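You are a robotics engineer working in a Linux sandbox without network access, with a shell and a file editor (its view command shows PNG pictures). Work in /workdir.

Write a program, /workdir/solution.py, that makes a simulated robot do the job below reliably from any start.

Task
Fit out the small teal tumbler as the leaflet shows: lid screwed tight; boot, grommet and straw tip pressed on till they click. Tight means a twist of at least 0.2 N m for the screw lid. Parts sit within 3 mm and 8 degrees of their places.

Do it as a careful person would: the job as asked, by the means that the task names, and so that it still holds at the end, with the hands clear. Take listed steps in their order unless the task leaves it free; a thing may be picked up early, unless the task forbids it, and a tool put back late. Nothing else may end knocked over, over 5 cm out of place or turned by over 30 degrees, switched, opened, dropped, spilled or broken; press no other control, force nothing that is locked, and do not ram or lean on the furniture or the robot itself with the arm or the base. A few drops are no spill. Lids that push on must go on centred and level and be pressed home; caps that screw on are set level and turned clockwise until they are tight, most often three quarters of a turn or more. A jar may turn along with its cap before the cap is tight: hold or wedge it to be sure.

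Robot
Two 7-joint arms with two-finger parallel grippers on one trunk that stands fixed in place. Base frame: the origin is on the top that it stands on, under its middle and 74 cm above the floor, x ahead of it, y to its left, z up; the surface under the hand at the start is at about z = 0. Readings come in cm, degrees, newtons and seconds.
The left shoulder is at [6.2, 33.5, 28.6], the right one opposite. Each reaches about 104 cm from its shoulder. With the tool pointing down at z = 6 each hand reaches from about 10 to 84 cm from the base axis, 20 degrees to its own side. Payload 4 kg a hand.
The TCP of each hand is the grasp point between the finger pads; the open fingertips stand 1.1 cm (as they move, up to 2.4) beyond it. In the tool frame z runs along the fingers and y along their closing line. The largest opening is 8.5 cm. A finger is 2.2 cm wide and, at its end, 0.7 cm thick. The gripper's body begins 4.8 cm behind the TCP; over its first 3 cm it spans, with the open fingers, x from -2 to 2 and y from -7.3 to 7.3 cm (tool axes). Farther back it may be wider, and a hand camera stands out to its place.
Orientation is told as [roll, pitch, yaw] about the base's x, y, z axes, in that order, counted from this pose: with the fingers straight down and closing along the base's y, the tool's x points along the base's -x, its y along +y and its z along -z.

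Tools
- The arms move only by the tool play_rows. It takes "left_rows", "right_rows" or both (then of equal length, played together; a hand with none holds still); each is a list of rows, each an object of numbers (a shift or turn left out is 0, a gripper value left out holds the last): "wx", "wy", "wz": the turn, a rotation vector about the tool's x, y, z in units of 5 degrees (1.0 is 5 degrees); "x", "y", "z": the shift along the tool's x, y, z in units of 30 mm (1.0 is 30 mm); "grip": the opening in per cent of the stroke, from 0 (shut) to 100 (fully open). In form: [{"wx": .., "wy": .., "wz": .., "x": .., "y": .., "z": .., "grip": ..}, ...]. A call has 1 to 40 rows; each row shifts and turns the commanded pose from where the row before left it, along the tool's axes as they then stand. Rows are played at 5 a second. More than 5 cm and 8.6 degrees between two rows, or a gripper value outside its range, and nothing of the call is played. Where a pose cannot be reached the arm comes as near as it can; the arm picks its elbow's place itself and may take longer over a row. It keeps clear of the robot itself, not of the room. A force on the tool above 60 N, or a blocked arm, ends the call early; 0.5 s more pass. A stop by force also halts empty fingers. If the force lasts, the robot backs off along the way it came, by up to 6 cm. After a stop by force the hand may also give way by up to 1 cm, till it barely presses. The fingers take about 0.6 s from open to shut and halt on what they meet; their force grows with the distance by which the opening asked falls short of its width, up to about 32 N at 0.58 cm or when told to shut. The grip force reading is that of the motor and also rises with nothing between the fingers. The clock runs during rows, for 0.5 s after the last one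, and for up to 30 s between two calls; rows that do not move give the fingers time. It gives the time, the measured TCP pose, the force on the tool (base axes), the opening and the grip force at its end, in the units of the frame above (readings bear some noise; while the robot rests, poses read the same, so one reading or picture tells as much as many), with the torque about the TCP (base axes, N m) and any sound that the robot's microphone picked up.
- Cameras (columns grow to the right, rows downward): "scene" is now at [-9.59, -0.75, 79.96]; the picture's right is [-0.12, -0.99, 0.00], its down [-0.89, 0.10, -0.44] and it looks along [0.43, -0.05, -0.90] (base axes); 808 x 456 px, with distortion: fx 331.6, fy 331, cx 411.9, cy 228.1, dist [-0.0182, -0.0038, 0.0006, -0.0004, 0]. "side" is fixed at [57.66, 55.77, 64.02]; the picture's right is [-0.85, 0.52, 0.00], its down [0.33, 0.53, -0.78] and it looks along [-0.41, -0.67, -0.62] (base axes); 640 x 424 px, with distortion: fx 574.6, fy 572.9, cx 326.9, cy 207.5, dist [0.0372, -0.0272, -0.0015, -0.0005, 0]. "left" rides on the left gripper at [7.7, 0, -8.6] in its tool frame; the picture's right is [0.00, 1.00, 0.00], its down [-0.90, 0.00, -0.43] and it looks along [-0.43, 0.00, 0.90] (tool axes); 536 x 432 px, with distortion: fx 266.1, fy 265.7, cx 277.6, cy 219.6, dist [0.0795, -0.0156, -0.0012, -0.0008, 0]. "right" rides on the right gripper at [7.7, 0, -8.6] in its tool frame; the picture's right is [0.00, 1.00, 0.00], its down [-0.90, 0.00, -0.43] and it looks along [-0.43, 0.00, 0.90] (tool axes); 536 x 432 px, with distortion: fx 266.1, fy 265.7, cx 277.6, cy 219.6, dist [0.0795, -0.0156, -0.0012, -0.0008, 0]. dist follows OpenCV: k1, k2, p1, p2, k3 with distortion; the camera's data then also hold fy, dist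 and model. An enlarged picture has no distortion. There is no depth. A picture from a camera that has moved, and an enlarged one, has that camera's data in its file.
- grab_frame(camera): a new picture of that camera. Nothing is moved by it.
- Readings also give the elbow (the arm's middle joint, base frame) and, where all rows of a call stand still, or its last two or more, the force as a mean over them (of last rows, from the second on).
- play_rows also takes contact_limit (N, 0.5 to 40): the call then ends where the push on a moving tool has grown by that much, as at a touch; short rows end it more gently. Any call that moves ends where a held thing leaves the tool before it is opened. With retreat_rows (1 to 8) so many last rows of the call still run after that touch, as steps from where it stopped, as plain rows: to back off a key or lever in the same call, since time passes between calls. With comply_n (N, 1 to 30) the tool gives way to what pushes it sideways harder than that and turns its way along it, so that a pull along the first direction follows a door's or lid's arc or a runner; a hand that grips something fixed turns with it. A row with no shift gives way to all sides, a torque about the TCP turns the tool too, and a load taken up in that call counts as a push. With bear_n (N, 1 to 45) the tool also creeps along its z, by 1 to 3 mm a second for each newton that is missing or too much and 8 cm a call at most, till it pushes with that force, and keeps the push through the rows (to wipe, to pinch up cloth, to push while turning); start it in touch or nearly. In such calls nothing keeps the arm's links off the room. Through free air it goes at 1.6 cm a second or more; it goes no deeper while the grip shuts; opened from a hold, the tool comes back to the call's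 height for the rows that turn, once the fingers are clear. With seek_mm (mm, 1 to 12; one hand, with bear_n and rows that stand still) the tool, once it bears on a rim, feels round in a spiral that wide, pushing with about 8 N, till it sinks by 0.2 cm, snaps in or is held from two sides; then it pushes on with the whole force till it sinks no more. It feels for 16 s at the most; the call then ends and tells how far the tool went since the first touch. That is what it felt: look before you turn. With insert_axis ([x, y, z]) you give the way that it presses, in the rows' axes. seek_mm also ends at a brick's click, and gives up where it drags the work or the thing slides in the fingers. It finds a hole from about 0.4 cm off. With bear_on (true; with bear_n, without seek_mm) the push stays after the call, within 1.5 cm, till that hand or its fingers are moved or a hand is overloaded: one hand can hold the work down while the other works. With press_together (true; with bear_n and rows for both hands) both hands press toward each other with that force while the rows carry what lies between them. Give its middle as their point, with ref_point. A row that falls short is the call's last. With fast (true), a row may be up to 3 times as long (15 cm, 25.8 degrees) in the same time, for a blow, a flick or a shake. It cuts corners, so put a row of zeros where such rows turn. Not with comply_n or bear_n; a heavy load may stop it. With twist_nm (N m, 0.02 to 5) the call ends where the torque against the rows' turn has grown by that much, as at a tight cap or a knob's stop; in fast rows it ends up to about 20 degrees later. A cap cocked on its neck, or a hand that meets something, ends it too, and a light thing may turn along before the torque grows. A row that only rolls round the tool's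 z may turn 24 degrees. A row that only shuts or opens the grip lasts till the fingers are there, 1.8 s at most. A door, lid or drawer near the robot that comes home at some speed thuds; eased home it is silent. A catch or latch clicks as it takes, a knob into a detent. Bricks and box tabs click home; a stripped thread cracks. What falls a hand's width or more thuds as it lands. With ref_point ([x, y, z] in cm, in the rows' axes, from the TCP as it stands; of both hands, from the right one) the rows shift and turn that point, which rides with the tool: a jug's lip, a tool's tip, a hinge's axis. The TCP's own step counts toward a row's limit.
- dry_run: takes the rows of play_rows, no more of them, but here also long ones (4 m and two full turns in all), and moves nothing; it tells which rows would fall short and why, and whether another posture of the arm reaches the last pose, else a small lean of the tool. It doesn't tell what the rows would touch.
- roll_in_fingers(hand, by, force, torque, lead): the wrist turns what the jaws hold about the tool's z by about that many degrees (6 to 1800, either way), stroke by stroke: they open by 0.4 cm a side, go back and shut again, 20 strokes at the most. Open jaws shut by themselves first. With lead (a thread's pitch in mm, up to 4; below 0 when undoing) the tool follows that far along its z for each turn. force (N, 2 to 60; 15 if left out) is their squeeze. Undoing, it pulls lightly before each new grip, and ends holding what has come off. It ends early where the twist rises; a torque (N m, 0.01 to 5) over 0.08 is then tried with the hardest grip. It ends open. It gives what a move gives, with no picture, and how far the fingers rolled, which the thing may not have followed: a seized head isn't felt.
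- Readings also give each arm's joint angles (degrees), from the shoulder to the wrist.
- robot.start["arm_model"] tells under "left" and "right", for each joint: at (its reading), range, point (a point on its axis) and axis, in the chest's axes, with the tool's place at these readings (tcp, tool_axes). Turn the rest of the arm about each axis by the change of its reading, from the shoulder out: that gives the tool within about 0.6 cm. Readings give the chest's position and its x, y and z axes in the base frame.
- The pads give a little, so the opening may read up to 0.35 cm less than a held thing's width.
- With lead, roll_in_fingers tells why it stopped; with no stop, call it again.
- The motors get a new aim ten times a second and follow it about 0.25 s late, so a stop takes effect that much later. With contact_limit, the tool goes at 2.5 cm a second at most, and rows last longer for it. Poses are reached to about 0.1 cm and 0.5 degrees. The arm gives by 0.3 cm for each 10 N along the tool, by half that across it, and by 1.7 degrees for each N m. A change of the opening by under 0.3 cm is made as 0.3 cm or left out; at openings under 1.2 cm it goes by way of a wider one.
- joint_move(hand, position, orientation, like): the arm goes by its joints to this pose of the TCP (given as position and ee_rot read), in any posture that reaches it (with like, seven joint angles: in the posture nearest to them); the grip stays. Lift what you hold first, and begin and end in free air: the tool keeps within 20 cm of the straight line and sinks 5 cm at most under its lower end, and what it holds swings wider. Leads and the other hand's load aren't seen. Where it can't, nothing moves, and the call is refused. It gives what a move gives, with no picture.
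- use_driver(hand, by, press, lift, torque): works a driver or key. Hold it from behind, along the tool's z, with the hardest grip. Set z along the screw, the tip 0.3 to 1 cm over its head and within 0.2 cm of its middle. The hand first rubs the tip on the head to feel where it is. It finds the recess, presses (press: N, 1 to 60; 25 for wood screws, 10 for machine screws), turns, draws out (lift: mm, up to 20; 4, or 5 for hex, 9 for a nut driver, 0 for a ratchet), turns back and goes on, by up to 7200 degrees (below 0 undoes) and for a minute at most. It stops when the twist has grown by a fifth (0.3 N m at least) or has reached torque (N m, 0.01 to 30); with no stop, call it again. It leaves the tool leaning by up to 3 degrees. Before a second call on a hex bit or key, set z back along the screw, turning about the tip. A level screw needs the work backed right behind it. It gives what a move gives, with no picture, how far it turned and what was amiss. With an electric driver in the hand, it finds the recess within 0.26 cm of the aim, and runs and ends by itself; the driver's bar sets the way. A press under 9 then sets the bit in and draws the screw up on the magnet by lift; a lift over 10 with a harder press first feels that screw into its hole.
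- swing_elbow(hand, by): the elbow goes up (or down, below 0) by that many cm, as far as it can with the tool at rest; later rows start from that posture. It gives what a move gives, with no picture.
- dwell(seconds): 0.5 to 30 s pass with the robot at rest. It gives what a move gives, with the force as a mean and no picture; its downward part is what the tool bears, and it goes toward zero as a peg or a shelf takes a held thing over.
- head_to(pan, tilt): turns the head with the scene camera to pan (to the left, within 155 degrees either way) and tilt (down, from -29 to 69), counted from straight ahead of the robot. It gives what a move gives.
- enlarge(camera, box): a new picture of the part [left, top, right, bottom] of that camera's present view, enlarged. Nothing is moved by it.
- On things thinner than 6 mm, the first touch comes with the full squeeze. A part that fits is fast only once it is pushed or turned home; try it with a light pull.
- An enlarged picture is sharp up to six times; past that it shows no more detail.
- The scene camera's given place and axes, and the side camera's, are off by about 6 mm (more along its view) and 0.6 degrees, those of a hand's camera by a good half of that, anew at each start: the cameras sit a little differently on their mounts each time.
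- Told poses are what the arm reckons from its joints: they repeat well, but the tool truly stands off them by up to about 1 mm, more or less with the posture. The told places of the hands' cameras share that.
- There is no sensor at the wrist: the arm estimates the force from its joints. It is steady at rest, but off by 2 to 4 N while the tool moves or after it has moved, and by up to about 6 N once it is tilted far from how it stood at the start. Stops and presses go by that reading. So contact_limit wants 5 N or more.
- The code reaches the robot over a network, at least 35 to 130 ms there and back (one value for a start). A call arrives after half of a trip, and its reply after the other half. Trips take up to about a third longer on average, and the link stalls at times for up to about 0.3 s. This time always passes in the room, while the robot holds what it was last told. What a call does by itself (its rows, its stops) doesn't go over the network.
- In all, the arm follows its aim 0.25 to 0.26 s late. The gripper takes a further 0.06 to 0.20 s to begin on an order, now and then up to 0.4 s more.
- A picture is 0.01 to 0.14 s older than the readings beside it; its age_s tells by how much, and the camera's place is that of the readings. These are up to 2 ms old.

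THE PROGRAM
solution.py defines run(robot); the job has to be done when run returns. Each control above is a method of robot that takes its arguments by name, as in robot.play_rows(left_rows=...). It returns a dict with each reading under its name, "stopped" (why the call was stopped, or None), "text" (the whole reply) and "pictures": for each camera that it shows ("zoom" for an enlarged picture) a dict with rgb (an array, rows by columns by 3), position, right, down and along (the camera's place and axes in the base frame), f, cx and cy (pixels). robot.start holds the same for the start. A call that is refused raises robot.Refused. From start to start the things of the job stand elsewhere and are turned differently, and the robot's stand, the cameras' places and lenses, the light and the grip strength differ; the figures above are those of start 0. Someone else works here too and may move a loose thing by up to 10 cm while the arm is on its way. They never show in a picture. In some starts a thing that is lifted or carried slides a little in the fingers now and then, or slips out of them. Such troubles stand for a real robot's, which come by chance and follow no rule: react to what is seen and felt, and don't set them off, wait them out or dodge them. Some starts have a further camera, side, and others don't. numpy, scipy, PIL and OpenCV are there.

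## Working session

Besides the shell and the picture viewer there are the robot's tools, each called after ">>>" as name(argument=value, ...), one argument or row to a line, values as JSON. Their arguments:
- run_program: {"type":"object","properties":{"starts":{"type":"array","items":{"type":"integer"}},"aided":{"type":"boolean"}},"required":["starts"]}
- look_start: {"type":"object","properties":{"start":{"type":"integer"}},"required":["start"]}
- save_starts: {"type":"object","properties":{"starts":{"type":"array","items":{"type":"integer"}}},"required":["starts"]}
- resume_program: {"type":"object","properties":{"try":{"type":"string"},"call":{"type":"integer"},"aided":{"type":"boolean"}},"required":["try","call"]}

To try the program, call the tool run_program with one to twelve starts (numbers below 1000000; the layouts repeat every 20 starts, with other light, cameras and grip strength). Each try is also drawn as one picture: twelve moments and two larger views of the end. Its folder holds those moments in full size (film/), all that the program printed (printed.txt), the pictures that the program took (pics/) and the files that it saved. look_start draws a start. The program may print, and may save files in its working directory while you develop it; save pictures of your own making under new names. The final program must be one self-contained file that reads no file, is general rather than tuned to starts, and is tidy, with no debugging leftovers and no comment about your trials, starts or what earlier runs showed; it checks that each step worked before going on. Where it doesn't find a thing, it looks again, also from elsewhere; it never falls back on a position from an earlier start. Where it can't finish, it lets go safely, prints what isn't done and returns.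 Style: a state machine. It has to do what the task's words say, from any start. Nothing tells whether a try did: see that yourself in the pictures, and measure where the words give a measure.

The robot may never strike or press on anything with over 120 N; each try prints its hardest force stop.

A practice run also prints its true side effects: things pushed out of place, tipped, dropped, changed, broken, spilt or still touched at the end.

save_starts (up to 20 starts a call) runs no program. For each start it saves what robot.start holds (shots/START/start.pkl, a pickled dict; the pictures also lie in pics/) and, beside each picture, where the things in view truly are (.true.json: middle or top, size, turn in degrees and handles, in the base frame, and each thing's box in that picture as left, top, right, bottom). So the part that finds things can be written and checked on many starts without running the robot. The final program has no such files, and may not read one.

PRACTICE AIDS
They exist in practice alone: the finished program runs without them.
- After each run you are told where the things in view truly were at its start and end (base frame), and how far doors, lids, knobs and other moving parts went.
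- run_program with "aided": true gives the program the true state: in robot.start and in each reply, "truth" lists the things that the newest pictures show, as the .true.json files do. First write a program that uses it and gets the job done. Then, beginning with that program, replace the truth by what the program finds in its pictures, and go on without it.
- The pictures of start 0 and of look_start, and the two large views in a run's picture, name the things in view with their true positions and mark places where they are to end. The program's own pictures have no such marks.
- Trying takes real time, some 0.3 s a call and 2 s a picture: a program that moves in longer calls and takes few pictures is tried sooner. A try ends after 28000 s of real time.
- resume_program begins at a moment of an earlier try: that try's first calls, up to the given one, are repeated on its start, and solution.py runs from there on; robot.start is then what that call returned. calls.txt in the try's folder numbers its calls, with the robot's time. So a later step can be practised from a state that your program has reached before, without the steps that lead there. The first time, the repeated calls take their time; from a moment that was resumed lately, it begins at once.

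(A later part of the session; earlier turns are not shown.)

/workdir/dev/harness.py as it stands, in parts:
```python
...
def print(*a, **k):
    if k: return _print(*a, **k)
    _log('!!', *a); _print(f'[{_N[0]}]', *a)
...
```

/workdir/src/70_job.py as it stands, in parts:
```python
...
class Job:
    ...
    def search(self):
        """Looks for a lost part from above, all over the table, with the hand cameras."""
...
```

```bash
cd /workdir; cat src/60_plans.py; cat w/lg.sh; cat w/s3.py; cat dev/harness.py
```

```text
# --------------------------------------------------------------------------- planning

SPINS = np.arange(0., 360., 15.)
HANDLE_HEADING = 235.       # toward the robot, where it keeps out of a steadying hand's way
HOVER = 4.5                 # the height from which a part is lined up
REGRIP_COST = 12.           # of putting a part down to take it anew
SWEEP = 6.                  # by which a part is pushed out of a corner
STROKE_ANGLE = 240.         # of one turn of the wrist on the lid


def tightness(gap, least, wanted):
    """A cost that grows as a gap shrinks from wanted to least, and forbids less."""
    return np.where(gap < least, np.inf, 3 * np.maximum(0, (wanted - gap) / (wanted - least)) ** 2)


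def best_way(arm, runs, costs, solids, travel=1 / 300):
    """The cheapest of some runs of tool poses: its index, first joints and cost."""
    index = np.flatnonzero(np.isfinite(costs))
    if not len(index):
        return None, None, np.inf
    joints, cost = arm.postures(runs[index], solids)
    cost = cost + costs[index] + travel * np.abs(joints - arm.joints).max(1)
    best = np.argmin(cost)
    return index[best], joints[best], cost[best]


def best_arm(arms, runs, costs, solids, purpose, **options):
    """The arm that does best with one of the runs, that run's index and its first joints."""
    ways = [(arm, *best_way(arm, runs, costs, solids, **options)) for arm in arms]
    arm, index, joints, cost = min(ways, key=lambda way: way[3])
    if not np.isfinite(cost):
        raise Trouble(f'no hand can {purpose}')
    return arm, index, joints


def plan_look(room, arms, point, heights, part=None):
    """The arm, joints and tool pose for a look down on a point, with the part in plain view."""
    solids = room.solids()
    leans = np.concatenate([np.eye(4)[None], turn('z', SPINS[::3]) @ turn('y', 25)])
    tools = shift(*point) @ pairs(pairs(leans, shift(z=heights)), turn('z', SPINS[::2])) @ HANG
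    costs = tightness(gap_to_solids(place_balls(tools, hand_balls(STROKE)), solids + room.trunk()), 1.5, 4.)
    costs += between(tools[:, :3, 2], -UP) / 15 + norm(tools[:, :3, 3] - point, axis=1) / 4
    if part:
        marks = carry(part.pose, part.hull[::len(part.hull) // 25])
        sights = (tools @ arms[0].mount)[:, None, :3, 3] - marks
        along = np.linspace(0.03, 0.9, 24)[:, None, None]
        rays = marks + along[..., None] * sights
        hidden = np.any([solid.distance(rays) < along for solid in room.solids([part])
                         if solid.distance(point) < 18], (0, 1))
        plain = in_sight(carry(inv(tools), marks).reshape(-1, 3), arms[0].mount[:3, 3], finger_blocks(STROKE))
        costs += 12 * (hidden | ~plain.reshape(sights.shape[:2])).mean(1)
        if part.name == 'straw' and part is not room.placed:        # seen end-on, it shows neither height nor lean
            costs += 6 * np.maximum(0, 1 - np.abs(wrap(between(sights.mean(1), part.pose[:3, 2]), 180.)) / 30)
    arm, index, joints = best_arm(arms, tools[:, None], costs, solids, 'look there')
    return arm, joints, tools[index]


def headings(room, part):
    """The turns about the vertical at which the part may go on, and their costs."""
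    if part.name == 'handle':
        return SPINS, (wrap(SPINS - HANDLE_HEADING) / 45) ** 2
    if part.name == 'daisy':
        return azimuth(room.named['handle'].pose[:3, 0]) + SPINS[::4], np.zeros(6)
    return SPINS, np.zeros(len(SPINS))


def socket(room, part):
    """The pose of the part's place, and the height above it at which the part enters."""
    if part.name == 'boot':
        return shift(*room.free_spot(4.5, [part])), 0.5
    place = shift(*room.named['boot'].pose[:3, 3]) @ shift(z=part.seat)
    return place, max(other.heights(other.pose).max() for other in room.fitted()) - place[2, 3]


def plan_place(room, arm, part, grasp, hold, place, entry):
    """How an arm that holds the part so can put it on: hovering pose, joints and cost."""
    solids = room.solids(room.fitted() + [part])
    spins, costs = headings(room, part)
    seated = place @ turn('z', spins)
    runs = shift(z=[entry + HOVER, 0.]) @ (seated @ inv(hold))[:, None]
    gap = gap_to_solids(place_balls(runs, hand_balls(grasp.opening)), solids + room.trunk()).min(1)
    if part.name == 'handle':
        gap = np.minimum(gap, gap_to_solids(place_balls(seated, part.balls), solids))
    index, joints, cost = best_way(arm, runs, costs + tightness(gap, 0.3, 2.), solids)
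    return (None, None, cost) if index is None else (runs[index, 0], joints, cost)


def ways_to_take(room, arms, part):
    """Every free way to take the part where it lies, cheapest first."""
    neighbours = room.stack() if room.placed else [part]
    cup = [solid for other in room.stack() if other is not part for solid in other.solids()]
    if part.name == 'handle' and part.in_holder():
        neighbours.append(room.post)
    solids = room.solids(neighbours)
    near = [solid for solid in solids + room.trunk() if solid.distance(part.middle()) < 40]
    surface = np.column_stack([part.hull, np.zeros(len(part.hull))])[::len(part.hull) // 150 + 1]
    ways = []
    for pose in (part.pose @ flip for flip in part.ways_up()):
        for grasp in part.grasps:
            lean = between((pose @ grasp.tools)[:, :3, 2], -UP)
            index = np.flatnonzero(lean < 62)
            if not len(index):
                continue
            grips, wide = grasp.tools[index], hand_balls(grasp.opening)
            back = fingertip(grasp.opening) + 1.5 - carry(inv(grips), surface[:, :3])[..., 2].min(1)
            runs = (pose @ grips)[:, None] @ shift(z=-np.outer(back, [1, .5, .2, 0]))
            gap = np.minimum(gap_to_solids(place_balls(runs, wide), near).min(1),
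                             gap_to_solids(place_balls(runs[:, -1], hand_balls(grasp.width)), near))
            costs = grasp.costs[index] + 6 * ~grasp.fits[index] + (lean[index] / 30) ** 2 + tightness(gap, 0.05, 1.)
            if cup:
                wanted = 0.1 if room.placed else 1.5
                costs += 8 * np.maximum(0, wanted - gap_to_solids(place_balls(runs, wide), cup).min(1))
            costs[gap_to_balls(place_balls(grips, wide), surface) < 0.1] = np.inf
            free = np.flatnonzero(np.isfinite(costs))
            for arm in arms if len(free) else ():
                joints, cost = arm.postures(runs[free][:, ::3], solids)
                cost = cost + costs[free] + np.abs(joints - arm.joints).max(1) / 300
                ways += [SimpleNamespace(arm=arm, grasp=grasp, pose=pose, grip=grips[k], fits=grasp.fits[index[k]],
                                         start=runs[k, 0], joints=q, cost=c)
                         for k, q, c in zip(free, joints, cost) if c < 40]
    return sorted(ways, key=lambda way: way.cost)


def plan_pick(room, arms, part, doubts):
    """The best way to take the part so that it can go on, at once or by a change of hands.

    doubts lists the ways that have failed."""
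    place, entry = socket(room, part)
    best, least = None, np.inf
    for way in ways_to_take(room, arms, part)[:120]:
        if way.cost >= least - 0.3:
            break
        hold = inv(way.grip)
        cost = way.cost + 3 * sum(norm(way.start - other.start) < 1.5 for other in doubts)
        if way.fits:
            cost += min(plan_place(room, way.arm, part, way.grasp, hold, place, entry)[2], REGRIP_COST + 6)
        elif best is None or best.fits or cost + 1 < best.cost:
            takes = ways_to_take_over(room, way.arm, part, way.grasp, hold)
            cost += min([take.cost for take in takes] + [REGRIP_COST])
        else:
            continue
        if cost < least:
            best, least = way, cost
    return best


def plan_sweep(room, arms, part):
    """How shut fingertips can sweep the part to a freer place: the arm, its joints and the tool's poses."""
    solids, middle, hull = room.solids([part]), part.middle(), carry(part.pose, part.hull)
    ways = (turn('z', azimuth(part.pose[:3, 2]) + SPINS[::2]) @ shift(1.))[:, :3, 3]
    ends = middle * (1, 1, 0) + SWEEP * ways
    costs = room.crowding(ends, part.radius + 3, [part]) + norm(ends - room.middle(), axis=1) / 10
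    for share in (0.3, 0.6, 1.):
        swept = shift(*(share * SWEEP * ways + 0.3 * UP).T) @ part.pose
        costs[gap_to_solids(place_balls(swept, part.balls), solids) < 0] = np.inf
    tools = pairs(pairs(turn('z', SPINS[::3]), turn('y', [0., 20., 40.])), turn('z', SPINS[::3])) @ HANG
    balls = place_balls(tools, hand_balls(0.))
    tools = shift(z=hull[:, 2].min() + 0.2 - np.min(balls[..., 2] - balls[..., 3], 1)) @ tools
    tools[:, :2, 3] = middle[:2] - fingertip(0.) * tools[:, :2, 2]
    runs = []
    for way in ways:
        behind = np.min((hull - middle) @ way) - 1.8
        path = np.outer(behind + (SWEEP + 1) * np.array([0, 0, .5, 1, 1]), way) + np.outer([3, 0, 0, 0, 3], UP)
        runs.append(shift(*path.T) @ tools[:, None])
    runs = np.concatenate(runs)
    costs = np.repeat(costs, len(tools)) + between(runs[:, 0, :3, 2], -UP) / 15
    costs += tightness(gap_to_solids(place_balls(runs, hand_balls(0.)), solids + room.trunk()).min(1), 0.05, 1.)
    arm, index, joints = best_arm(arms, runs, costs, solids, 'get at it')
    return arm, joints, runs[index]


def ways_to_take_over(room, giver, part, held_by, hold):
    """The grasps by which the other hand can take the part from the giver and put it on."""
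    place, entry = socket(room, part)
    hands = [place_balls(inv(hold), hand_balls(opening)) for opening in (held_by.width, held_by.opening)]
    ways = []
    for flip in part.ways_up():
        for grasp in (grasp for grasp in part.grasps if grasp.fits.any()):
            grips = grasp.tools[grasp.fits]
            runs = (flip @ grips)[:, None] @ shift(z=[-3., -1.5, 0.])
            shut = place_balls(flip @ grips, hand_balls(grasp.width))
            gap = np.min([gap_to_balls(place_balls(runs, hand_balls(grasp.opening)), hands[0]).min(1),
                          gap_to_balls(shut, hands[0]), gap_to_balls(shut, hands[1])], 0)
            costs = grasp.costs[grasp.fits] + tightness(gap, 0.05, 0.8)
            ways += [SimpleNamespace(grasp=grasp, flip=flip, grip=grip, cost=cost)
                     for grip, cost in zip(grips, costs) if np.isfinite(cost)]
    ways = sorted(ways, key=lambda way: way.cost)[:12]
    for way in ways:
        way.cost += plan_place(room, giver.other, part, way.grasp, inv(way.grip), place, entry)[2]
    return sorted((way for way in ways if np.isfinite(way.cost)), key=lambda way: way.cost)


def plan_meeting(room, giver, standoff):
    """Where two hands can meet over the table, and how the second one takes the part."""
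    taker, part, solids = giver.other, giver.part, room.solids()
    chance = np.random.default_rng(2)
    poses = shift(*chance.uniform((27, -12, 14), (40, 12, 32), (5000, 3)).T)
    poses[:, :3, :3] = Rotation.from_quat(chance.normal(size=(5000, 4))).as_matrix()
    poses = poses @ shift(*-part.centre)
    plans = []
    for way in ways_to_take_over(room, giver, part, giver.grasp, giver.hold)[:6]:
        runs = {giver: poses[:, None] @ inv(giver.hold) @ shift(z=[0., -6.]),
                taker: poses[:, None] @ way.flip @ way.grip @ shift(z=[-standoff, 0.])}
        likely = np.flatnonzero(np.all([(run[:, 0, 2, 2] < 0.2) & (run[:, 0, 1, 2] * SIDES[arm.side] < 0.1)
                                        for arm, run in runs.items()], 0))
        cost = way.cost + poses[likely, 2, 3] / 15 + between(runs[taker][likely, 0, :3, 2], -UP) / 60
        joints = {}
        for arm, run in runs.items():
            joints[arm], more = arm.postures(run[likely], solids)
            cost = cost + more + np.abs(joints[arm] - arm.joints).max(1) / 300
        for k in np.argsort(cost)[:20]:
            hands = [place_balls(runs[arm][likely[k]], arm.tool_balls(None if arm is giver else STROKE)) for arm in runs]
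            links = [link_balls(arm.side, joints[arm][k]) for arm in runs]
            gap = min(*(gap_to_solids(hand, solids + room.trunk()).min() for hand in hands),
                      gap_to_balls(*links) - 2, *(gap_to_balls(hands[i], links[1 - i]).min() - 2 for i in (0, 1)))
            plans.append(SimpleNamespace(way=way, cost=cost[k] + tightness(gap, 2., 5.),
                                         poses={arm: runs[arm][likely[k], 0] for arm in runs},
                                         joints={arm: joints[arm][k] for arm in runs}))
    plan = min(plans, key=lambda plan: plan.cost, default=None)
    return plan if plan and np.isfinite(plan.cost) else None


def plan_lay(room, arm):
    """How the held part can be put down at a free place, as upright as it will rest: joints and tool poses."""
    part, solids = arm.part, room.solids()
    tools = pairs(turn('z', SPINS), turn('y', np.arange(-60., 61., 6.))) @ HANG
    held = carry(tools @ arm.hold, part.hull[::len(part.hull) // 300 + 1])
    hands = place_balls(tools, hand_balls(arm.grasp.opening))
    bottom = held[..., 2].min(1)
    lowest = np.minimum(bottom, np.min(hands[..., 2] - hands[..., 3], 1) - 0.15)
    tilt = between((tools @ arm.hold)[:, :3, 2], UP)
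    unrest = np.min([np.abs(tilt - abs(rest)) for rest, _ in part.rests], 0)
    costs = 6 * (bottom - lowest) + unrest / 5 + tilt / 20 + between(tools[:, :3, 2], -UP) / 40
    spot = room.free_spot(min(part.radius, 6.) + 5, [], (30., 10. * SIDES[arm.side]))
    tools = shift(*(spot - np.column_stack([held[..., :2].mean(1), lowest])).T) @ tools
    runs = shift(z=[4., -0.2]) @ tools[:, None]
    gap = gap_to_solids(place_balls(shift(z=2.) @ tools, arm.tool_balls()), solids + room.trunk())
    index, joints, _ = best_way(arm, runs, costs + tightness(gap, 0.5, 2.), solids)
    if index is None:
        raise Trouble('there is no place to put it down')
    return joints, runs[index]


def lid_grips(room, sweep):
    """Runs of tool poses that come down on the lid and turn it clockwise, and their gaps."""
    lid = room.named['lid']
    grips = shift(*lid.pose[:3, 3]) @ turn('z', SPINS) @ shift(z=0.6 + fingertip(lid.grasps[0].width)) @ HANG
    runs = grips[:, None] @ np.concatenate([shift(z=[-3.5]), turn('z', np.linspace(0, sweep, int(sweep / 40) + 2))])
    solids = room.solids(room.fitted() + [lid]) + room.trunk()
    return runs, gap_to_solids(place_balls(runs, hand_balls(lid.grasps[0].opening)), solids).min(1)


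def plan_turn(room, arms, sweep):
    """The arm, joints and tool pose from which the lid can be turned that far."""
    runs, gap = lid_grips(room, sweep)
    arm, index, joints = best_arm(arms, runs, tightness(gap, 0.5, 2.), room.solids(room.fitted()), 'turn it')
    return arm, joints, runs[index, 0]


def plan_tightening(room, arms, sweep):
    """One hand round the tumbler's body and the other on its lid, clear of each other."""
    lid, handle = room.named['lid'], room.named['handle']
    solids = room.solids(room.fitted() + [lid])
    clasps = pairs(pairs(shift(z=[5.5, 7., 8.5]), turn('z', np.arange(-110., 111., 10.))), turn('y', [55., 62., 70., 80.]))
    clasps = shift(*room.named['boot'].pose[:3, 3]) @ pairs(clasps, turn('z', [0., 180.])) @ HANG @ shift(z=-0.9)
    clasps = clasps[:, None] @ shift(z=[-7., -3.5, 0.])
    hands = place_balls(clasps, hand_balls(7.8))
    costs = tightness(gap_to_solids(hands, solids + room.trunk() + handle.solids()[1:]).min(1), 0.6, 2.5)
    costs += tightness(gap_to_solids(hands[:, -1], [solid for part in (room.named['boot'], handle, lid)
                                                    for solid in part.solids()]), 0.3, 1.)
    free = np.flatnonzero(np.isfinite(costs))
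    twists, gap = lid_grips(room, sweep)
    turning = place_balls(twists, hand_balls(lid.grasps[0].opening))
    plans = []
    for holder in arms if len(free) else ():
        joints, cost = holder.postures(clasps[free], solids)
        twist_joints, twist_cost = holder.other.postures(twists, solids)
        links = link_balls(holder.other.side, twist_joints)
        for k in np.argsort(cost + costs[free])[:25]:
            body = np.concatenate([hands[free[k], -1], link_balls(holder.side, joints[k])])
            between_arms = np.minimum(gap_to_balls(turning, body).min(1), gap_to_balls(links, body) - 2)
            total = cost[k] + costs[free[k]] + twist_cost + tightness(gap, 0.5, 2.) + tightness(between_arms, 0.8, 3.)
            j = np.argmin(total)
            plans.append(SimpleNamespace(holder=holder, clasp=clasps[free[k]], clasp_joints=joints[k],
                                         twist=twists[j], twist_joints=twist_joints[j], cost=total[j]))
    plan = min(plans, key=lambda plan: plan.cost, default=None)
    return plan if plan and np.isfinite(plan.cost) else None


#!/bin/bash
# lg.sh RUN [from] [to] [v]: compact log
d=$(ls -d /workdir/runs/$1* | head -1)
python3 - "$d/log.txt" "${2:-0}" "${3:-99999}" "${4:-}" <<'P'
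import sys,re
f,a,b,v=sys.argv[1],int(sys.argv[2]),int(sys.argv[3]),sys.argv[4]; n=0
for l in open(f):
    l=l.rstrip(); m=re.match(r'  (\d+) ',l)
    if m: n=int(m[1])
    if not a<=n<=b: continue
    if m and 'v' not in v:
        if 'enlarge' in l: print(' ',n,'look',l.split()[2]); continue
        if not re.search(r'heard|reach|stop|force|touch|twist|block|grip0\.0|left the',l.split(' w=')[-1]+l[:22]): continue
    if m and ' joint ' in l and 'j' not in v and l.rstrip()[-1].isdigit(): continue
    if l.startswith('   after') and re.match(r'   after (next|recover|survey|prepare)',l): continue
    if l.startswith('== next') or 'fit review' in l and 'r' not in v or 'fit calibrate' in l or 'fit register' in l: continue
    l=re.sub(r"stopped in row (\d+).*",r"STOP\1",l).replace("{'contact_limit':","{c"); l=re.sub(r" age \d+| Mz=\S+","",l); l=re.sub(r'\[ +','[',l); l=re.sub(r' +\]',']',l); l=re.sub(r'(?<=\S) +',' ',l).replace(', ',',').replace("'",'')
    print(l[:260])
P
import glob,re,collections,sys,numpy as np
np.set_printoptions(precision=2,suppress=True)
R=collections.defaultdict(list)
for f in sorted(glob.glob('/workdir/runs/0[23]*/log.txt') if len(sys.argv)<2 else [g for a in sys.argv[1:] for g in glob.glob(f'/workdir/runs/{a}*/log.txt')]):
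    k=0; yaw=0
    for l in open(f):
        if l.startswith('=='): k=0
        m=re.search(r' r=\[(.*?)\]',l)
        if m: yaw=np.radians(float(m[1].split(',')[2]))
        m=re.match(r'\s+held (\w+) at \[.*?\] err \[(.*?)\].*top (\w+) at \[.*?\] err \[(.*?)\]',l)
        if m:
            a,b=(np.array(m[i].split(),float) for i in(2,4)); d=(b-a); z=complex(*d[:2])*np.exp(-1j*yaw)*-1
            R[m[1],k].append((z.real,z.imag)); k+=1
for k,v in sorted(R.items()):
    v=np.array(v); v=v[np.abs(v).max(1)<.8]; print(k,len(v),'mean',v.mean(0),'sd',v.std(0),'p90',np.percentile(np.hypot(*v.T),90).round(2))


# ======================================================================= dev harness
import time as _time, traceback as _tb, sys as _sys, pickle as _pk, zlib as _z
np.set_printoptions(precision=2, suppress=True, linewidth=220)
_LOG = open('log.txt', 'w'); _T = {}; _J = []; _N = [0]; _LAST = {}
_NAME = dict(boot='silicone boot', tumbler='small teal tumbler', handle='ring handle', seal='seal ring', lid='screw lid', grommet='straw grommet', straw='drinking straw', daisy='daisy topper', tip='straw tip')
def _log(*a): print(*a, file=_LOG, flush=True)
_print = print
def print(*a, **k):
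    if k: return _print(*a, **k)
    _log('!!', *a); _print(f'[{_N[0]}]', *a)
def _tr():
    names = dict.fromkeys([_NAME[_J[0].part.name], 'small teal tumbler'])
    return ' '.join(f"T{_T[n]['centre']}/{_T[n]['tilt']}" for n in names if n in _T and _T[n]['n'] == _N[0])
_RESUME = None; _STOP = None
def _table(job): return [job, job.link, job.room, *job.arms, *job.room.fixtures, *job.room.parts]
def _snap(job, name):
    objs = _table(job); ids = {id(o): k for k, o in enumerate(objs)}
    ids.update({id(g): ('g', i, k) for i, p in enumerate(job.room.parts) for k, g in enumerate(p.grasps)})
    class P(_pk.Pickler):
        def persistent_id(self, o):
            if isinstance(o, type) and globals().get(o.__name__) is o and o is not SimpleNamespace: return ('c', o.__name__)
            if isinstance(o, State): return ('s', o.name)
            return ids.get(id(o))
    def dyn(o):
        if isinstance(o, Thing): return {k: v for k, v in vars(o).items() if k in ('pose', 'fitted', 'foot')}
        if o is job.link: return dict(clicks=o.clicks, readings={k: v for k, v in o.readings.items() if k != 'pictures'})
        return {k: v for k, v in vars(o).items() if not (o is job.room and k in ('parts', 'named', 'boards', 'post', 'leaflet', 'fixtures'))}
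    with open(f'state_{_N[0]:04d}_{name}.pkl', 'wb') as f: P(f).dump((_N[0], [dyn(o) for o in objs]))
def _restore(job, blob):
    import io; objs = _table(job)
    class U(_pk.Unpickler):
        def persistent_load(self, k):
            if isinstance(k, int): return objs[k]
            return globals()[k[1]] if k[0] == 'c' else State[k[1]] if k[0] == 's' else job.room.parts[k[1]].grasps[min(k[2], len(job.room.parts[k[1]].grasps) - 1)]
    _N[0], ds = U(io.BytesIO(blob)).load()
    for o, d in zip(objs, ds): vars(o).update(d)
_call = Link.call
def _c(self, control, **kw):
    try: r = _call(self, control, **kw)
    except Trouble: _log('   REFUSED', control, {k: np.round(v, 1).tolist() if k in ('position', 'orientation', 'like') else v for k, v in kw.items()}, [a.joints for a in _J[0].arms]); raise
    _N[0] += 1; _LAST['r'] = r
    for t in r.get('truth') or []:
        o = _T.get(t['name'])
        if o and t['name'] in _NAME.values() and norm(np.subtract(o['centre'], t['centre'])) > 1 and _J[0].part.name not in [k for k, v in _NAME.items() if v == t['name']]:
            _log('   MOVED', t['name'], o['centre'], t['centre'], t['tilt'])
        _T[t['name']] = dict(t, n=_N[0])
    h = kw.get('hand') or ('left' if 'left_rows' in kw else 'right' if 'right_rows' in kw else None)
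    ex = [l for l in r['text'].split('\n') if l and not l.startswith(('time', 'left_', 'right_', 'chest', 'head pan', 'left joints', 'right joints', 'stopped'))]
    if h:
        o = {k: v for k, v in kw.items() if 'rows' not in k and k not in ('hand', 'position', 'orientation', 'like')}
        rows = kw.get(h + '_rows'); g = f"grip{rows[0]['grip']*.085:.1f}" if rows and 'grip' in rows[0] else f'n{len(rows)}' if rows else 'joint'
        _log(f"  {_N[0]} {h[0]} {g} t={r['time']} p={r[h+'_position']} r={r[h+'_ee_rot']} F={r[h+'_force']} Mz={r[h+'_moment'][2]} w={r[h+'_opening']} {_tr()} {o or ''} {r['stopped'] or ''}", *ex)
    else: _log(f"  {_N[0]} {control} {kw.get('camera','')} {kw.get('box','')}")
    return r
Link.call = _c
def _err(part, pose):
    t = _T.get(_NAME[part.name])
    if not t or pose is None: return f'{part.name}: ' + ('none' if pose is None else f'{part.middle(pose)} tilt {between(pose[:3,2],UP):.0f}')
    return f"{part.name} at {part.middle(pose)} err {part.middle(pose)-t['centre']} tilt {between(pose[:3,2],UP):.1f}/{t['tilt']} age {_N[0]-t['n']}"
_pol = Fit.polish; _FITS = []
def _p(self):
    _pol(self); f = _sys._getframe(1); name = f.f_code.co_name
    if name == 'refit': f = f.f_back; name = f.f_code.co_name + ':' + _sys._getframe(1).f_locals['thing'].name
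    if not name.startswith(('<list', '<genexpr>:x', 'find', 'see_handle', 'aim_bow')): _log(f'     fit {name} score {self.score:.2f} shown {self.shown:.2f} step {self.step[:3]} {np.degrees(self.step[3:])}'); _draw(self, name)
    return self
Fit.polish = _p
def _draw(fit, name):
    for v in fit.views:
        if not hasattr(v, 'im'): v.im = v.rgb.astype(np.uint8)[..., ::-1].copy(); v.k = 0
        P, px, _, w = v.outline(fit.bodies_in(v), 5 / v.scale(fit.axes[:3, 3])); s = v.shows(P, fit.screens)
        for q in px[s]: cv2.circle(v.im, (int(round(q[0])), int(round(q[1]))), 1, ((0, 0, 255), (0, 255, 0), (255, 80, 0), (0, 220, 255))[v.k % 4], -1)
        v.k += 1; cv2.imwrite(f'fit_{v.n:04d}.jpg', v.im)
_look = Camera.look
def _l(self, *a, **k):
    v = _look(self, *a, **k); v.n = _N[0]
    _pk.dump(dict(camera=v.camera, cast=self.cast, f=v.focal, middle=v.middle, truth=dict(_T), fitted=[p.name for p in _J[0].room.fitted()], rgb=None, tools={a.side: (a.pose, a.opening, a.hold if a.part else None) for a in _J[0].arms},
                  poses={t.name + str(i) * (t.name == 'board'): t.pose for i, t in enumerate(_J[0].room.fixtures + _J[0].room.parts)}), open(f'view_{v.n:04d}.pkl', 'wb'))
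    return v
Camera.look = _l
_lf = Room.look_for
def _f(self, part, views, *a, **k):
    f = _lf(self, part, views, *a, **k); _log('     look_for', f'{f.merit:.2f} ' + _err(part, f.pose) if f else part.name + ' nothing')
    if f: _draw(f, '')
    return f
Room.look_for = _f
def _wrap(name):
    f = getattr(Job, name)
    def g(self, *a):
        if _STOP and eval(_STOP): return State.END
        t = _time.process_time(); _log(f'== {name} {self.part.name} [{_N[0]}]')
        if not a: _snap(self, name)
        try: return f(self, *a)
        finally:
            arm = self.arm; _log(f'   after {name} cpu {_time.process_time()-t:.1f}:', _err(self.part, arm.pose @ arm.hold if arm.part else self.part.pose))
    setattr(Job, name, g)
for _s in State:
    if _s is not State.END: _wrap(_s.name.lower())
_sp = Job.see_place
def _spl(self, *a):
    _sp(self, *a); arm = self.arm; top = self.room.fitted()[-1]
    _log('     held', _err(self.part, arm.pose @ arm.hold), '| top', _err(top, top.pose))
Job.see_place = _spl
_cm = Job.complain
def _cmp(self, t):
    if isinstance(t, ValueError): _log(_tb.format_exc())
    _cm(self, t)
Job.complain = _cmp
_lc = Room.look_on_cup
def _loc(self, part, view):
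    p = _lc(self, part, view); _log('     look_on_cup', _err(part, p)); return p
Room.look_on_cup = _loc
def run(robot):
    job = Job(robot); _J.append(job)
    if _RESUME: _restore(job, _z.decompress(__import__('base64').b64decode(_RESUME)))
    try: job.run()
    except Exception: _log(_tb.format_exc()); _print(_tb.format_exc()[-600:])
    _print(f'cpu {_time.process_time():.0f}')
```

```bash
cd /workdir; cat > w/s4.py <<'E'
import glob,re,collections,sys,numpy as np
np.set_printoptions(precision=2,suppress=True)
R=collections.defaultdict(list)
for f in [g for a in sys.argv[1:] for g in glob.glob(f'/workdir/runs/{a}*/log.txt')]:
    k=0; yaw=0; sh=sc=0
    for l in open(f):
        if l.startswith('=='): k=0
        m=re.search(r' r=\[(.*?)\]',l)
        if m: yaw=np.radians(float(m[1].split(',')[2]))
        m=re.search(r'fit cup_shift score (\S+) shown (\S+)',l)
        if m: sc,sh=float(m[1]),float(m[2])
        m=re.match(r'\s+held (\w+) at \[.*?\] err \[(.*?)\].*top (\w+) at \[.*?\] err \[(.*?)\]',l)
        if m:
            a,b=(np.array(m[i].split(),float) for i in(2,4)); 
            rot=lambda d:(lambda z:(z.real,z.imag))(complex(*d[:2])*np.exp(-1j*yaw)*-1)
            R[m[1],k].append((*rot(b-a),*rot(a),*rot(b),sc,sh)); k+=1
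for k,v in sorted(R.items()):
    v=np.array(v); v=v[np.abs(v[:,:2]).max(1)<.8]; print(k,len(v),'rel',v[:,:2].mean(0),v[:,:2].std(0),'held',v[:,2:4].mean(0),v[:,2:4].std(0),'top',v[:,4:6].mean(0),v[:,4:6].std(0),'score',np.percentile(v[:,6],[10,50,90]),'shown',np.percentile(v[:,7],[10,50,90]))
E
python3 w/s4.py 037 031 030 029
```

```text
('daisy', 0) 27 rel [ 0.09 -0.01] [0.13 0.08] held [ 0.03 -0.02] [0.13 0.12] top [ 0.13 -0.03] [0.18 0.11] score [0.58 0.67 0.75] shown [0.32 0.36 0.42]
('daisy', 1) 27 rel [ 0.16 -0.02] [0.13 0.09] held [ 0.02 -0.03] [0.12 0.11] top [ 0.18 -0.05] [0.19 0.11] score [0.57 0.69 0.75] shown [0.29 0.32 0.38]
('grommet', 0) 18 rel [0.11 0.01] [0.11 0.04] held [-0.09  0.03] [0.13 0.1 ] top [0.01 0.03] [0.11 0.1 ] score [0.7  0.77 0.84] shown [0.35 0.5  0.62]
('grommet', 1) 18 rel [0.04 0.01] [0.06 0.04] held [-0.03  0.02] [0.1 0.1] top [0.01 0.03] [0.1 0.1] score [0.66 0.72 0.82] shown [0.26 0.38 0.45]
('handle', 0) 19 rel [0.02 0.03] [0.11 0.06] held [ 0.04 -0.03] [0.15 0.1 ] top [0.06 0.  ] [0.15 0.1 ] score [0.66 0.73 0.8 ] shown [0.76 0.89 0.91]
('handle', 1) 19 rel [0.   0.02] [0.1  0.05] held [ 0.02 -0.02] [0.14 0.11] top [0.02 0.  ] [0.15 0.11] score [0.75 0.77 0.83] shown [0.68 0.75 0.76]
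('lid', 0) 29 rel [ 0.03 -0.  ] [0.04 0.05] held [0.03 0.01] [0.11 0.1 ] top [0.06 0.01] [0.11 0.09] score [0.65 0.77 0.81] shown [0.24 0.35 0.43]
('lid', 1) 29 rel [ 0.09 -0.01] [0.11 0.06] held [0.01 0.02] [0.11 0.09] top [0.11 0.  ] [0.14 0.09] score [0.61 0.68 0.79] shown [0.14 0.21 0.25]
('seal', 0) 22 rel [ 0.16 -0.03] [0.1 0.1] held [0.02 0.01] [0.11 0.1 ] top [ 0.18 -0.03] [0.16 0.12] score [0.49 0.6  0.69] shown [0.39 0.48 0.58]
('seal', 1) 22 rel [ 0.11 -0.04] [0.08 0.08] held [0.01 0.02] [0.11 0.08] top [ 0.12 -0.02] [0.14 0.1 ] score [0.54 0.59 0.67] shown [0.25 0.34 0.42]
('straw', 0) 16 rel [ 0.15 -0.02] [0.11 0.05] held [ 0.   -0.01] [0.13 0.05] top [ 0.15 -0.03] [0.06 0.07] score [0.54 0.66 0.71] shown [0.45 0.69 0.78]
('straw', 1) 16 rel [ 0.12 -0.01] [0.11 0.04] held [ 0.01 -0.02] [0.12 0.06] top [ 0.13 -0.03] [0.06 0.07] score [0.81 0.84 0.89] shown [0.8  0.81 0.84]
('tip', 0) 17 rel [ 0.02 -0.01] [0.13 0.1 ] held [ 0.03 -0.02] [0.1 0.1] top [ 0.05 -0.03] [0.16 0.11] score [0.4  0.68 0.74] shown [0.12 0.16 0.29]
('tip', 1) 17 rel [-0.   -0.01] [0.14 0.09] held [ 0.04 -0.02] [0.1  0.11] top [ 0.04 -0.03] [0.18 0.1 ] score [0.42 0.66 0.74] shown [0.1  0.12 0.24]
('tumbler', 0) 19 rel [-0.07 -0.  ] [0.08 0.05] held [ 0.18 -0.02] [0.13 0.09] top [ 0.1  -0.02] [0.13 0.11] score [0.78 0.83 0.86] shown [0.34 0.48 0.55]
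('tumbler', 1) 19 rel [-0.11 -0.  ] [0.08 0.05] held [ 0.17 -0.03] [0.13 0.09] top [ 0.06 -0.04] [0.11 0.11] score [0.88 0.92 0.95] shown [0.5  0.52 0.53]
```

```bash
cd /workdir; ls runs | tail -30; for s in 405; do grep -n '!!' runs/037*$s*/log.txt; done
```

```text
031_start327
031_start328
031_start329
031_start330
031_start334
032_start328
032_start334
032_start342
032_start343
032_start345
032_start351
033_start334
033_start343
033_start345
033_start351
034_start330
035_start329
036_start329
037_start400
037_start401
037_start402
037_start403
037_start404
037_start405
037_start406
037_start407
037_start408
037_start409
037_start410
037_start411
709:!! daisy: it catches on the way in
735:!! daisy: it catches on the way in
762:!! daisy: it catches on the way in
793:!! daisy: it catches on the way in
945:!! The tumbler is fitted out.
```

```bash
cd /workdir; grep -n '^== ' runs/037*405*/log.txt | grep -E 'straw|daisy' | tr '\n' ' ' | cut -c1-1500; echo; sed -n 640,800p runs/037*405*/log.txt | grep -vE 'joint|after' | cut -c1-230 | sed 's/  */ /g' | grep -vE '^ [0-9]+ [lr] n[0-9] .*[0-9] *$' | head -90
```

```text
554:== inspect straw [305] 565:== pick straw [308] 576:== next straw [316] 578:== line_up straw [316] 592:== insert straw [322] 603:== check straw [331] 622:== straighten straw [342] 643:== check straw [359] 657:== next straw [365] 659:== inspect daisy [365] 673:== pick daisy [369] 683:== next daisy [376] 685:== line_up daisy [376] 703:== insert daisy [382] 712:== line_up daisy [388] 729:== insert daisy [393] 738:== line_up daisy [399] 756:== insert daisy [405] 765:== line_up daisy [411] 787:== insert daisy [421] 796:== line_up daisy [427] 813:== insert daisy [432] 824:== check daisy [441] 838:== next daisy [448] 

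 358 l grip4.0 t=571.9 p=[23.8, -2.69, 18.06] r=[0.0, 0.0, 59.9] F=[-1.5, -0.7, -1.7] Mz=0.13 w=4.05 T[23.8, -2.8, 10.1]/0 T[23.9, -2.7, 6.8]/0 
== check straw [359]
 361 l grip8.5 t=575.9 p=[23.79, -2.52, 23.98] r=[0.0, 0.0, 60.0] F=[-0.1, -0.4, -1.6] Mz=0.01 w=8.53 T[23.8, -2.8, 10.1]/0 T[23.9, -2.7, 6.8]/0 
 362 enlarge left [192, 145, 371, 289]
 fit cup_shift score 0.68 shown 0.63 step [-0.12 -0.12 0. ] [ 0. -0.01 0. ]
 fit see_lean score 0.73 shown 0.37 step [-0. 0. -0.] [ 0.12 0.25 -0. ]
 364 l grip8.5 t=578.2 p=[23.69, -2.62, 23.99] r=[0.0, 0.0, 60.0] F=[-0.4, -0.2, -1.4] Mz=0.01 w=8.53 T[23.8, -2.8, 10.1]/0 T[23.9, -2.7, 6.8]/0 
 365 enlarge left [193, 105, 372, 248]
 fit cup_shift score 0.79 shown 0.80 step [ 0.01 0.01 -0. ] [ 0.02 -0.03 0. ]
 fit <genexpr>:straw score 0.74 shown 0.37 step [-0. 0. -0.07] [-0.14 0.1 0.31]
 fit <genexpr>:straw score 0.78 shown 0.37 step [-0.02 -0. -0.22] [-0.6 0.47 0. ]
 look_on_cup straw at [23.65 -2.62 10.03] err [-0.15 0.18 -0.07] tilt 0.3/0 age 0
== next straw [365]
== inspect daisy [365]
 367 l grip8.5 t=583.2 p=[22.42, -19.88, 11.21] r=[0.0, 0.2, 30.2] F=[-0.7, 0.7, -0.4] Mz=0.1 w=8.53 T[22.2, -20.0, 3.2]/0 T[23.9, -2.7, 6.8]/0 
 368 enlarge left [128, 90, 405, 313]
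 fit review:board score 0.94 shown 0.42 step [-0.37 0.01 0.05] [0.11 0.07 0.04]
 fit review:tip score 0.89 shown 1.00 step [-0.29 0.02 0. ] [ 0. -0. -0.]
 fit look_for:daisy score 0.73 shown 1.00 step [-0.35 0.05 0.11] [ 0.04 -0.07 0.07]
 look_for 0.73 daisy at [ 22.04 -19.83 3.27] err [-0.16 0.17 0.07] tilt 0.1/0 age 0
 369 enlarge left [236, 175, 325, 246]
 fit look_for:daisy score 0.82 shown 1.00 step [-0. 0.01 0.01] [ 0.12 -0.12 0.08]
 look_for 0.79 daisy at [ 22.04 -19.82 3.28] err [-0.16 0.18 0.08] tilt 0.2/0 age 0
 fit settled:daisy score 0.27 shown 1.00 step [0.08 0.03 0. ] [-0. -0. -1.63]
 fit settled:daisy score 0.82 shown 1.00 step [-0.01 -0.01 0.03] [ 0. -0.01 -0.01]
== pick daisy [369]
 370 l grip5.1 t=595.7 p=[22.42, -19.88, 11.2] r=[0.0, 0.2, 30.2] F=[-0.6, 0.7, -0.3] Mz=0.1 w=5.12 T[22.2, -20.0, 3.2]/0 T[23.9, -2.7, 6.8]/0 
 372 enlarge left [189, 171, 368, 315]
 fit pick:daisy score 0.81 shown 1.00 step [-0. -0.01 0.01] [ 0. -0. -0.01]
 374 l n6 t=599.8 p=[22.07, -19.81, 4.86] r=[0.1, 0.1, 22.1] F=[-0.7, -0.3, -1.0] Mz=0.24 w=5.12 T[22.2, -20.0, 3.2]/0 T[23.9, -2.7, 6.8]/0 {'contact_limit': 7} 
 375 l grip0.0 t=601.4 p=[22.07, -19.8, 4.86] r=[0.1, 0.1, 22.1] F=[-1.0, 0.2, -1.1] Mz=0.16 w=3.51 T[22.1, -19.8, 3.2]/4 T[23.9, -2.7, 6.8]/0 
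 376 l n9 t=603.7 p=[22.1, -19.8, 8.91] r=[0.0, 0.1, 22.1] F=[0.9, -1.5, -1.6] Mz=-0.07 w=3.51 T[22.2, -19.8, 7.2]/4 T[23.9, -2.7, 6.8]/0 {'contact_limit': 15} 
== next daisy [376]
== line_up daisy [376]
 380 enlarge left [181, 166, 374, 322]
 fit see_hold score 0.72 shown 0.94 step [ 0.01 0.16 -0. ] [-2.92 -0.05 -0.25]
 fit see_hold score 0.71 shown 0.94 step [ 0.07 0.16 -0.09] [-3.86 0.62 -0.48]
 fit cup_shift score 0.73 shown 0.36 step [0.02 0.07 0. ] [ 0. -0. -0.]
 fit see_lean score 0.80 shown 0.37 step [ 0. -0.01 -0. ] [ 0.38 -0.17 -0. ]
 held daisy at [23.61 -2.42 24.07] err [-0.09 0.18 -0.03] tilt 2.7/4 age 0 | top straw at [23.68 -2.53 10.1 ] err [-0.12 0.27 -0. ] tilt 0.4/0 age 0
 382 enlarge left [195, 183, 368, 322]
 fit see_hold score 0.72 shown 0.93 step [-0.01 0.03 -0.01] [-0.77 -0.24 -0.23]
 fit see_hold score 0.72 shown 0.94 step [ 0.08 0.03 -0.13] [-0.96 0.64 -0.29]
 fit cup_shift score 0.70 shown 0.32 step [0.01 0.01 0. ] [ 0. -0. 0.]
 fit see_lean score 0.85 shown 0.14 step [-0. -0.01 -0. ] [ 0.62 -2.51 -0. ]
 held daisy at [23.7 -2.52 20.76] err [-0.1 0.18 -0.04] tilt 0.9/1 age 0 | top straw at [23.86 -2.49 10.1 ] err [0.06 0.31 0. ] tilt 2.5/0 age 0
== insert daisy [382]
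 386 l n9 t=614.8 p=[23.56, -2.74, 21.1] r=[-3.7, 0.3, 16.6] F=[-0.3, 1.3, -0.4] Mz=0.14 w=3.51 T[23.6, -2.8, 19.5]/0 T[23.8, -2.8, 6.8]/0 {'contact_limit': 6.0} stopped in row 6 (left hand): the force on the tool changed by as m
 387 l n6 t=616.0 p=[23.54, -2.76, 21.06] r=[-3.7, 0.3, 16.6] F=[-1.4, -1.4, 0.0] Mz=0.04 w=3.51 T[23.6, -2.9, 19.4]/1 T[23.8, -2.8, 6.8]/0 {'contact_limit': 6.0} stopped in row 3 (left hand): the force on the tool changed by as 
!! daisy: it catches on the way in
== line_up daisy [388]
 391 enlarge left [187, 167, 380, 322]
 fit see_hold score 0.72 shown 0.94 step [ 0.03 -0.01 -0. ] [0.03 0.3 0.02]
 fit see_hold score 0.72 shown 0.94 step [ 0.07 -0.01 -0.05] [-0.03 0.71 0.01]
 fit cup_shift score 0.75 shown 0.37 step [-0.05 -0. 0. ] [ 0. -0. -0.]
 fit see_lean score 0.79 shown 0.37 step [-0. 0.02 -0. ] [-1.05 2.15 0. ]
 held daisy at [23.68 -2.56 24.11] err [-0.12 0.14 0.01] tilt 0.3/1 age 0 | top straw at [23.66 -2.55 10.1 ] err [-0.24 0.15 -0. ] tilt 0.2/1 age 0
 393 enlarge left [197, 184, 368, 322]
 fit see_hold score 0.72 shown 0.93 step [-0.04 0.02 -0.01] [-0.14 -0.17 -0.04]
 fit see_hold score 0.71 shown 0.93 step [ 0.03 0.02 -0.1 ] [-0.11 0.52 -0.04]
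 fit cup_shift score 0.77 shown 0.31 step [ 0.02 -0.01 0. ] [ 0. -0. -0.]
 fit see_lean score 0.84 shown 0.14 step [-0. 0.01 -0. ] [ 0.58 -1.69 0. ]
 held daisy at [23.63 -2.53 20.78] err [-0.07 0.17 -0.02] tilt 0.3/0 age 0 | top straw at [23.79 -2.51 10.1 ] err [-0.11 0.19 0. ] tilt 1.9/1 age 0
== insert daisy [393]
 397 l n9 t=625.8 p=[23.43, -2.75, 21.17] r=[-3.5, 0.0, 16.6] F=[0.3, -1.0, 0.0] Mz=0.01 w=3.51 T[23.5, -2.9, 19.5]/0 T[23.8, -2.8, 6.8]/0 {'contact_limit': 6.0} stopped in row 6 (left hand): the force on the tool changed by as m
 398 l n6 t=627.0 p=[23.39, -2.7, 21.17] r=[-3.8, 0.0, 16.6] F=[-0.2, -0.4, 0.0] Mz=0.04 w=3.51 T[23.5, -2.8, 19.5]/0 T[23.8, -2.7, 6.8]/0 {'contact_limit': 6.0} stopped in row 3 (left hand): the force on the tool changed by as m
!! daisy: it catches on the way in
== line_up daisy [399]
 403 enlarge left [195, 180, 372, 323]
 fit see_hold score 0.66 shown 0.95 step [ 0.12 -0.07 -0. ] [ 0.01 -0.05 0.04]
 fit see_hold score 0.66 shown 0.95 step [ 0.15 -0.07 -0.05] [-0.03 0.28 0.01]
 fit cup_shift score 0.73 shown 0.31 step [0.11 0.06 0. ] [-0. -0. 0.]
 fit see_lean score 0.84 shown 0.36 step [ 0.01 0.01 -0. ] [ 0.17 1.67 -0. ]
 held daisy at [23.51 -2.56 24.09] err [-0.09 0.24 -0.01] tilt 0.1/0 age 0 | top straw at [23.8 -2.43 10.1 ] err [-0.1 0.27 -0. ] tilt 0.7/1 age 0
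 405 enlarge left [208, 198, 361, 321]
 fit see_hold score 0.70 shown 0.95 step [-0.01 0.01 -0.01] [-0.06 -0.09 0.04]
 fit see_hold score 0.71 shown 0.94 step [ 0.03 0.02 -0.05] [-0.09 0.25 0.01]
 fit cup_shift score 0.72 shown 0.26 step [-0. 0.01 0. ] [-0. -0. 0.]
 fit see_lean score 0.83 shown 0.13 step [0.01 0. 0. ] [ 0.74 0.5 -0. ]
 held daisy at [23.75 -2.54 20.75] err [-0.05 0.16 -0.05] tilt 0.2/0 age 0 | top straw at [23.77 -2.36 10.1 ] err [-0.13 0.34 0. ] tilt 1.4/1 age 0
== insert daisy [405]
 409 l n9 t=640.9 p=[23.97, -2.88, 21.06] r=[-3.6, 0.3, -43.4] F=[0.5, -0.1, 0.3] Mz=0.04 w=3.51 T[24.0, -3.0, 19.4]/0 T[23.9, -2.8, 6.8]/0 {'contact_limit': 6.0} stopped in row 7 (left hand): the force on the tool changed by as 
 410 l n6 t=642.3 p=[23.97, -2.85, 21.03] r=[-3.6, 0.2, -43.4] F=[-2.5, -0.4, 0.5] Mz=0.01 w=3.51 T[24.0, -2.9, 19.4]/0 T[23.9, -2.8, 6.8]/0 {'contact_limit': 6.0} stopped in row 4 (left hand): the force on the tool changed by as
!! daisy: it catches on the way in
== line_up daisy [411]
 419 enlarge left [186, 166, 379, 321]
 fit see_hold score 0.70 shown 0.97 step [-0.15 -0.12 -0. ] [0.27 0.16 0.04]
 fit see_hold score 0.70 shown 0.97 step [-0.12 -0.12 -0.03] [0.32 0.4 0.05]
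 fit cup_shift score 0.57 shown 0.36 step [ 0.11 -0.24 -0. ] [ 0. -0. -0.]
 fit see_lean score 0.73 shown 0.37 step [ 0. -0. -0.] [-0.79 -0.97 -0. ]
```

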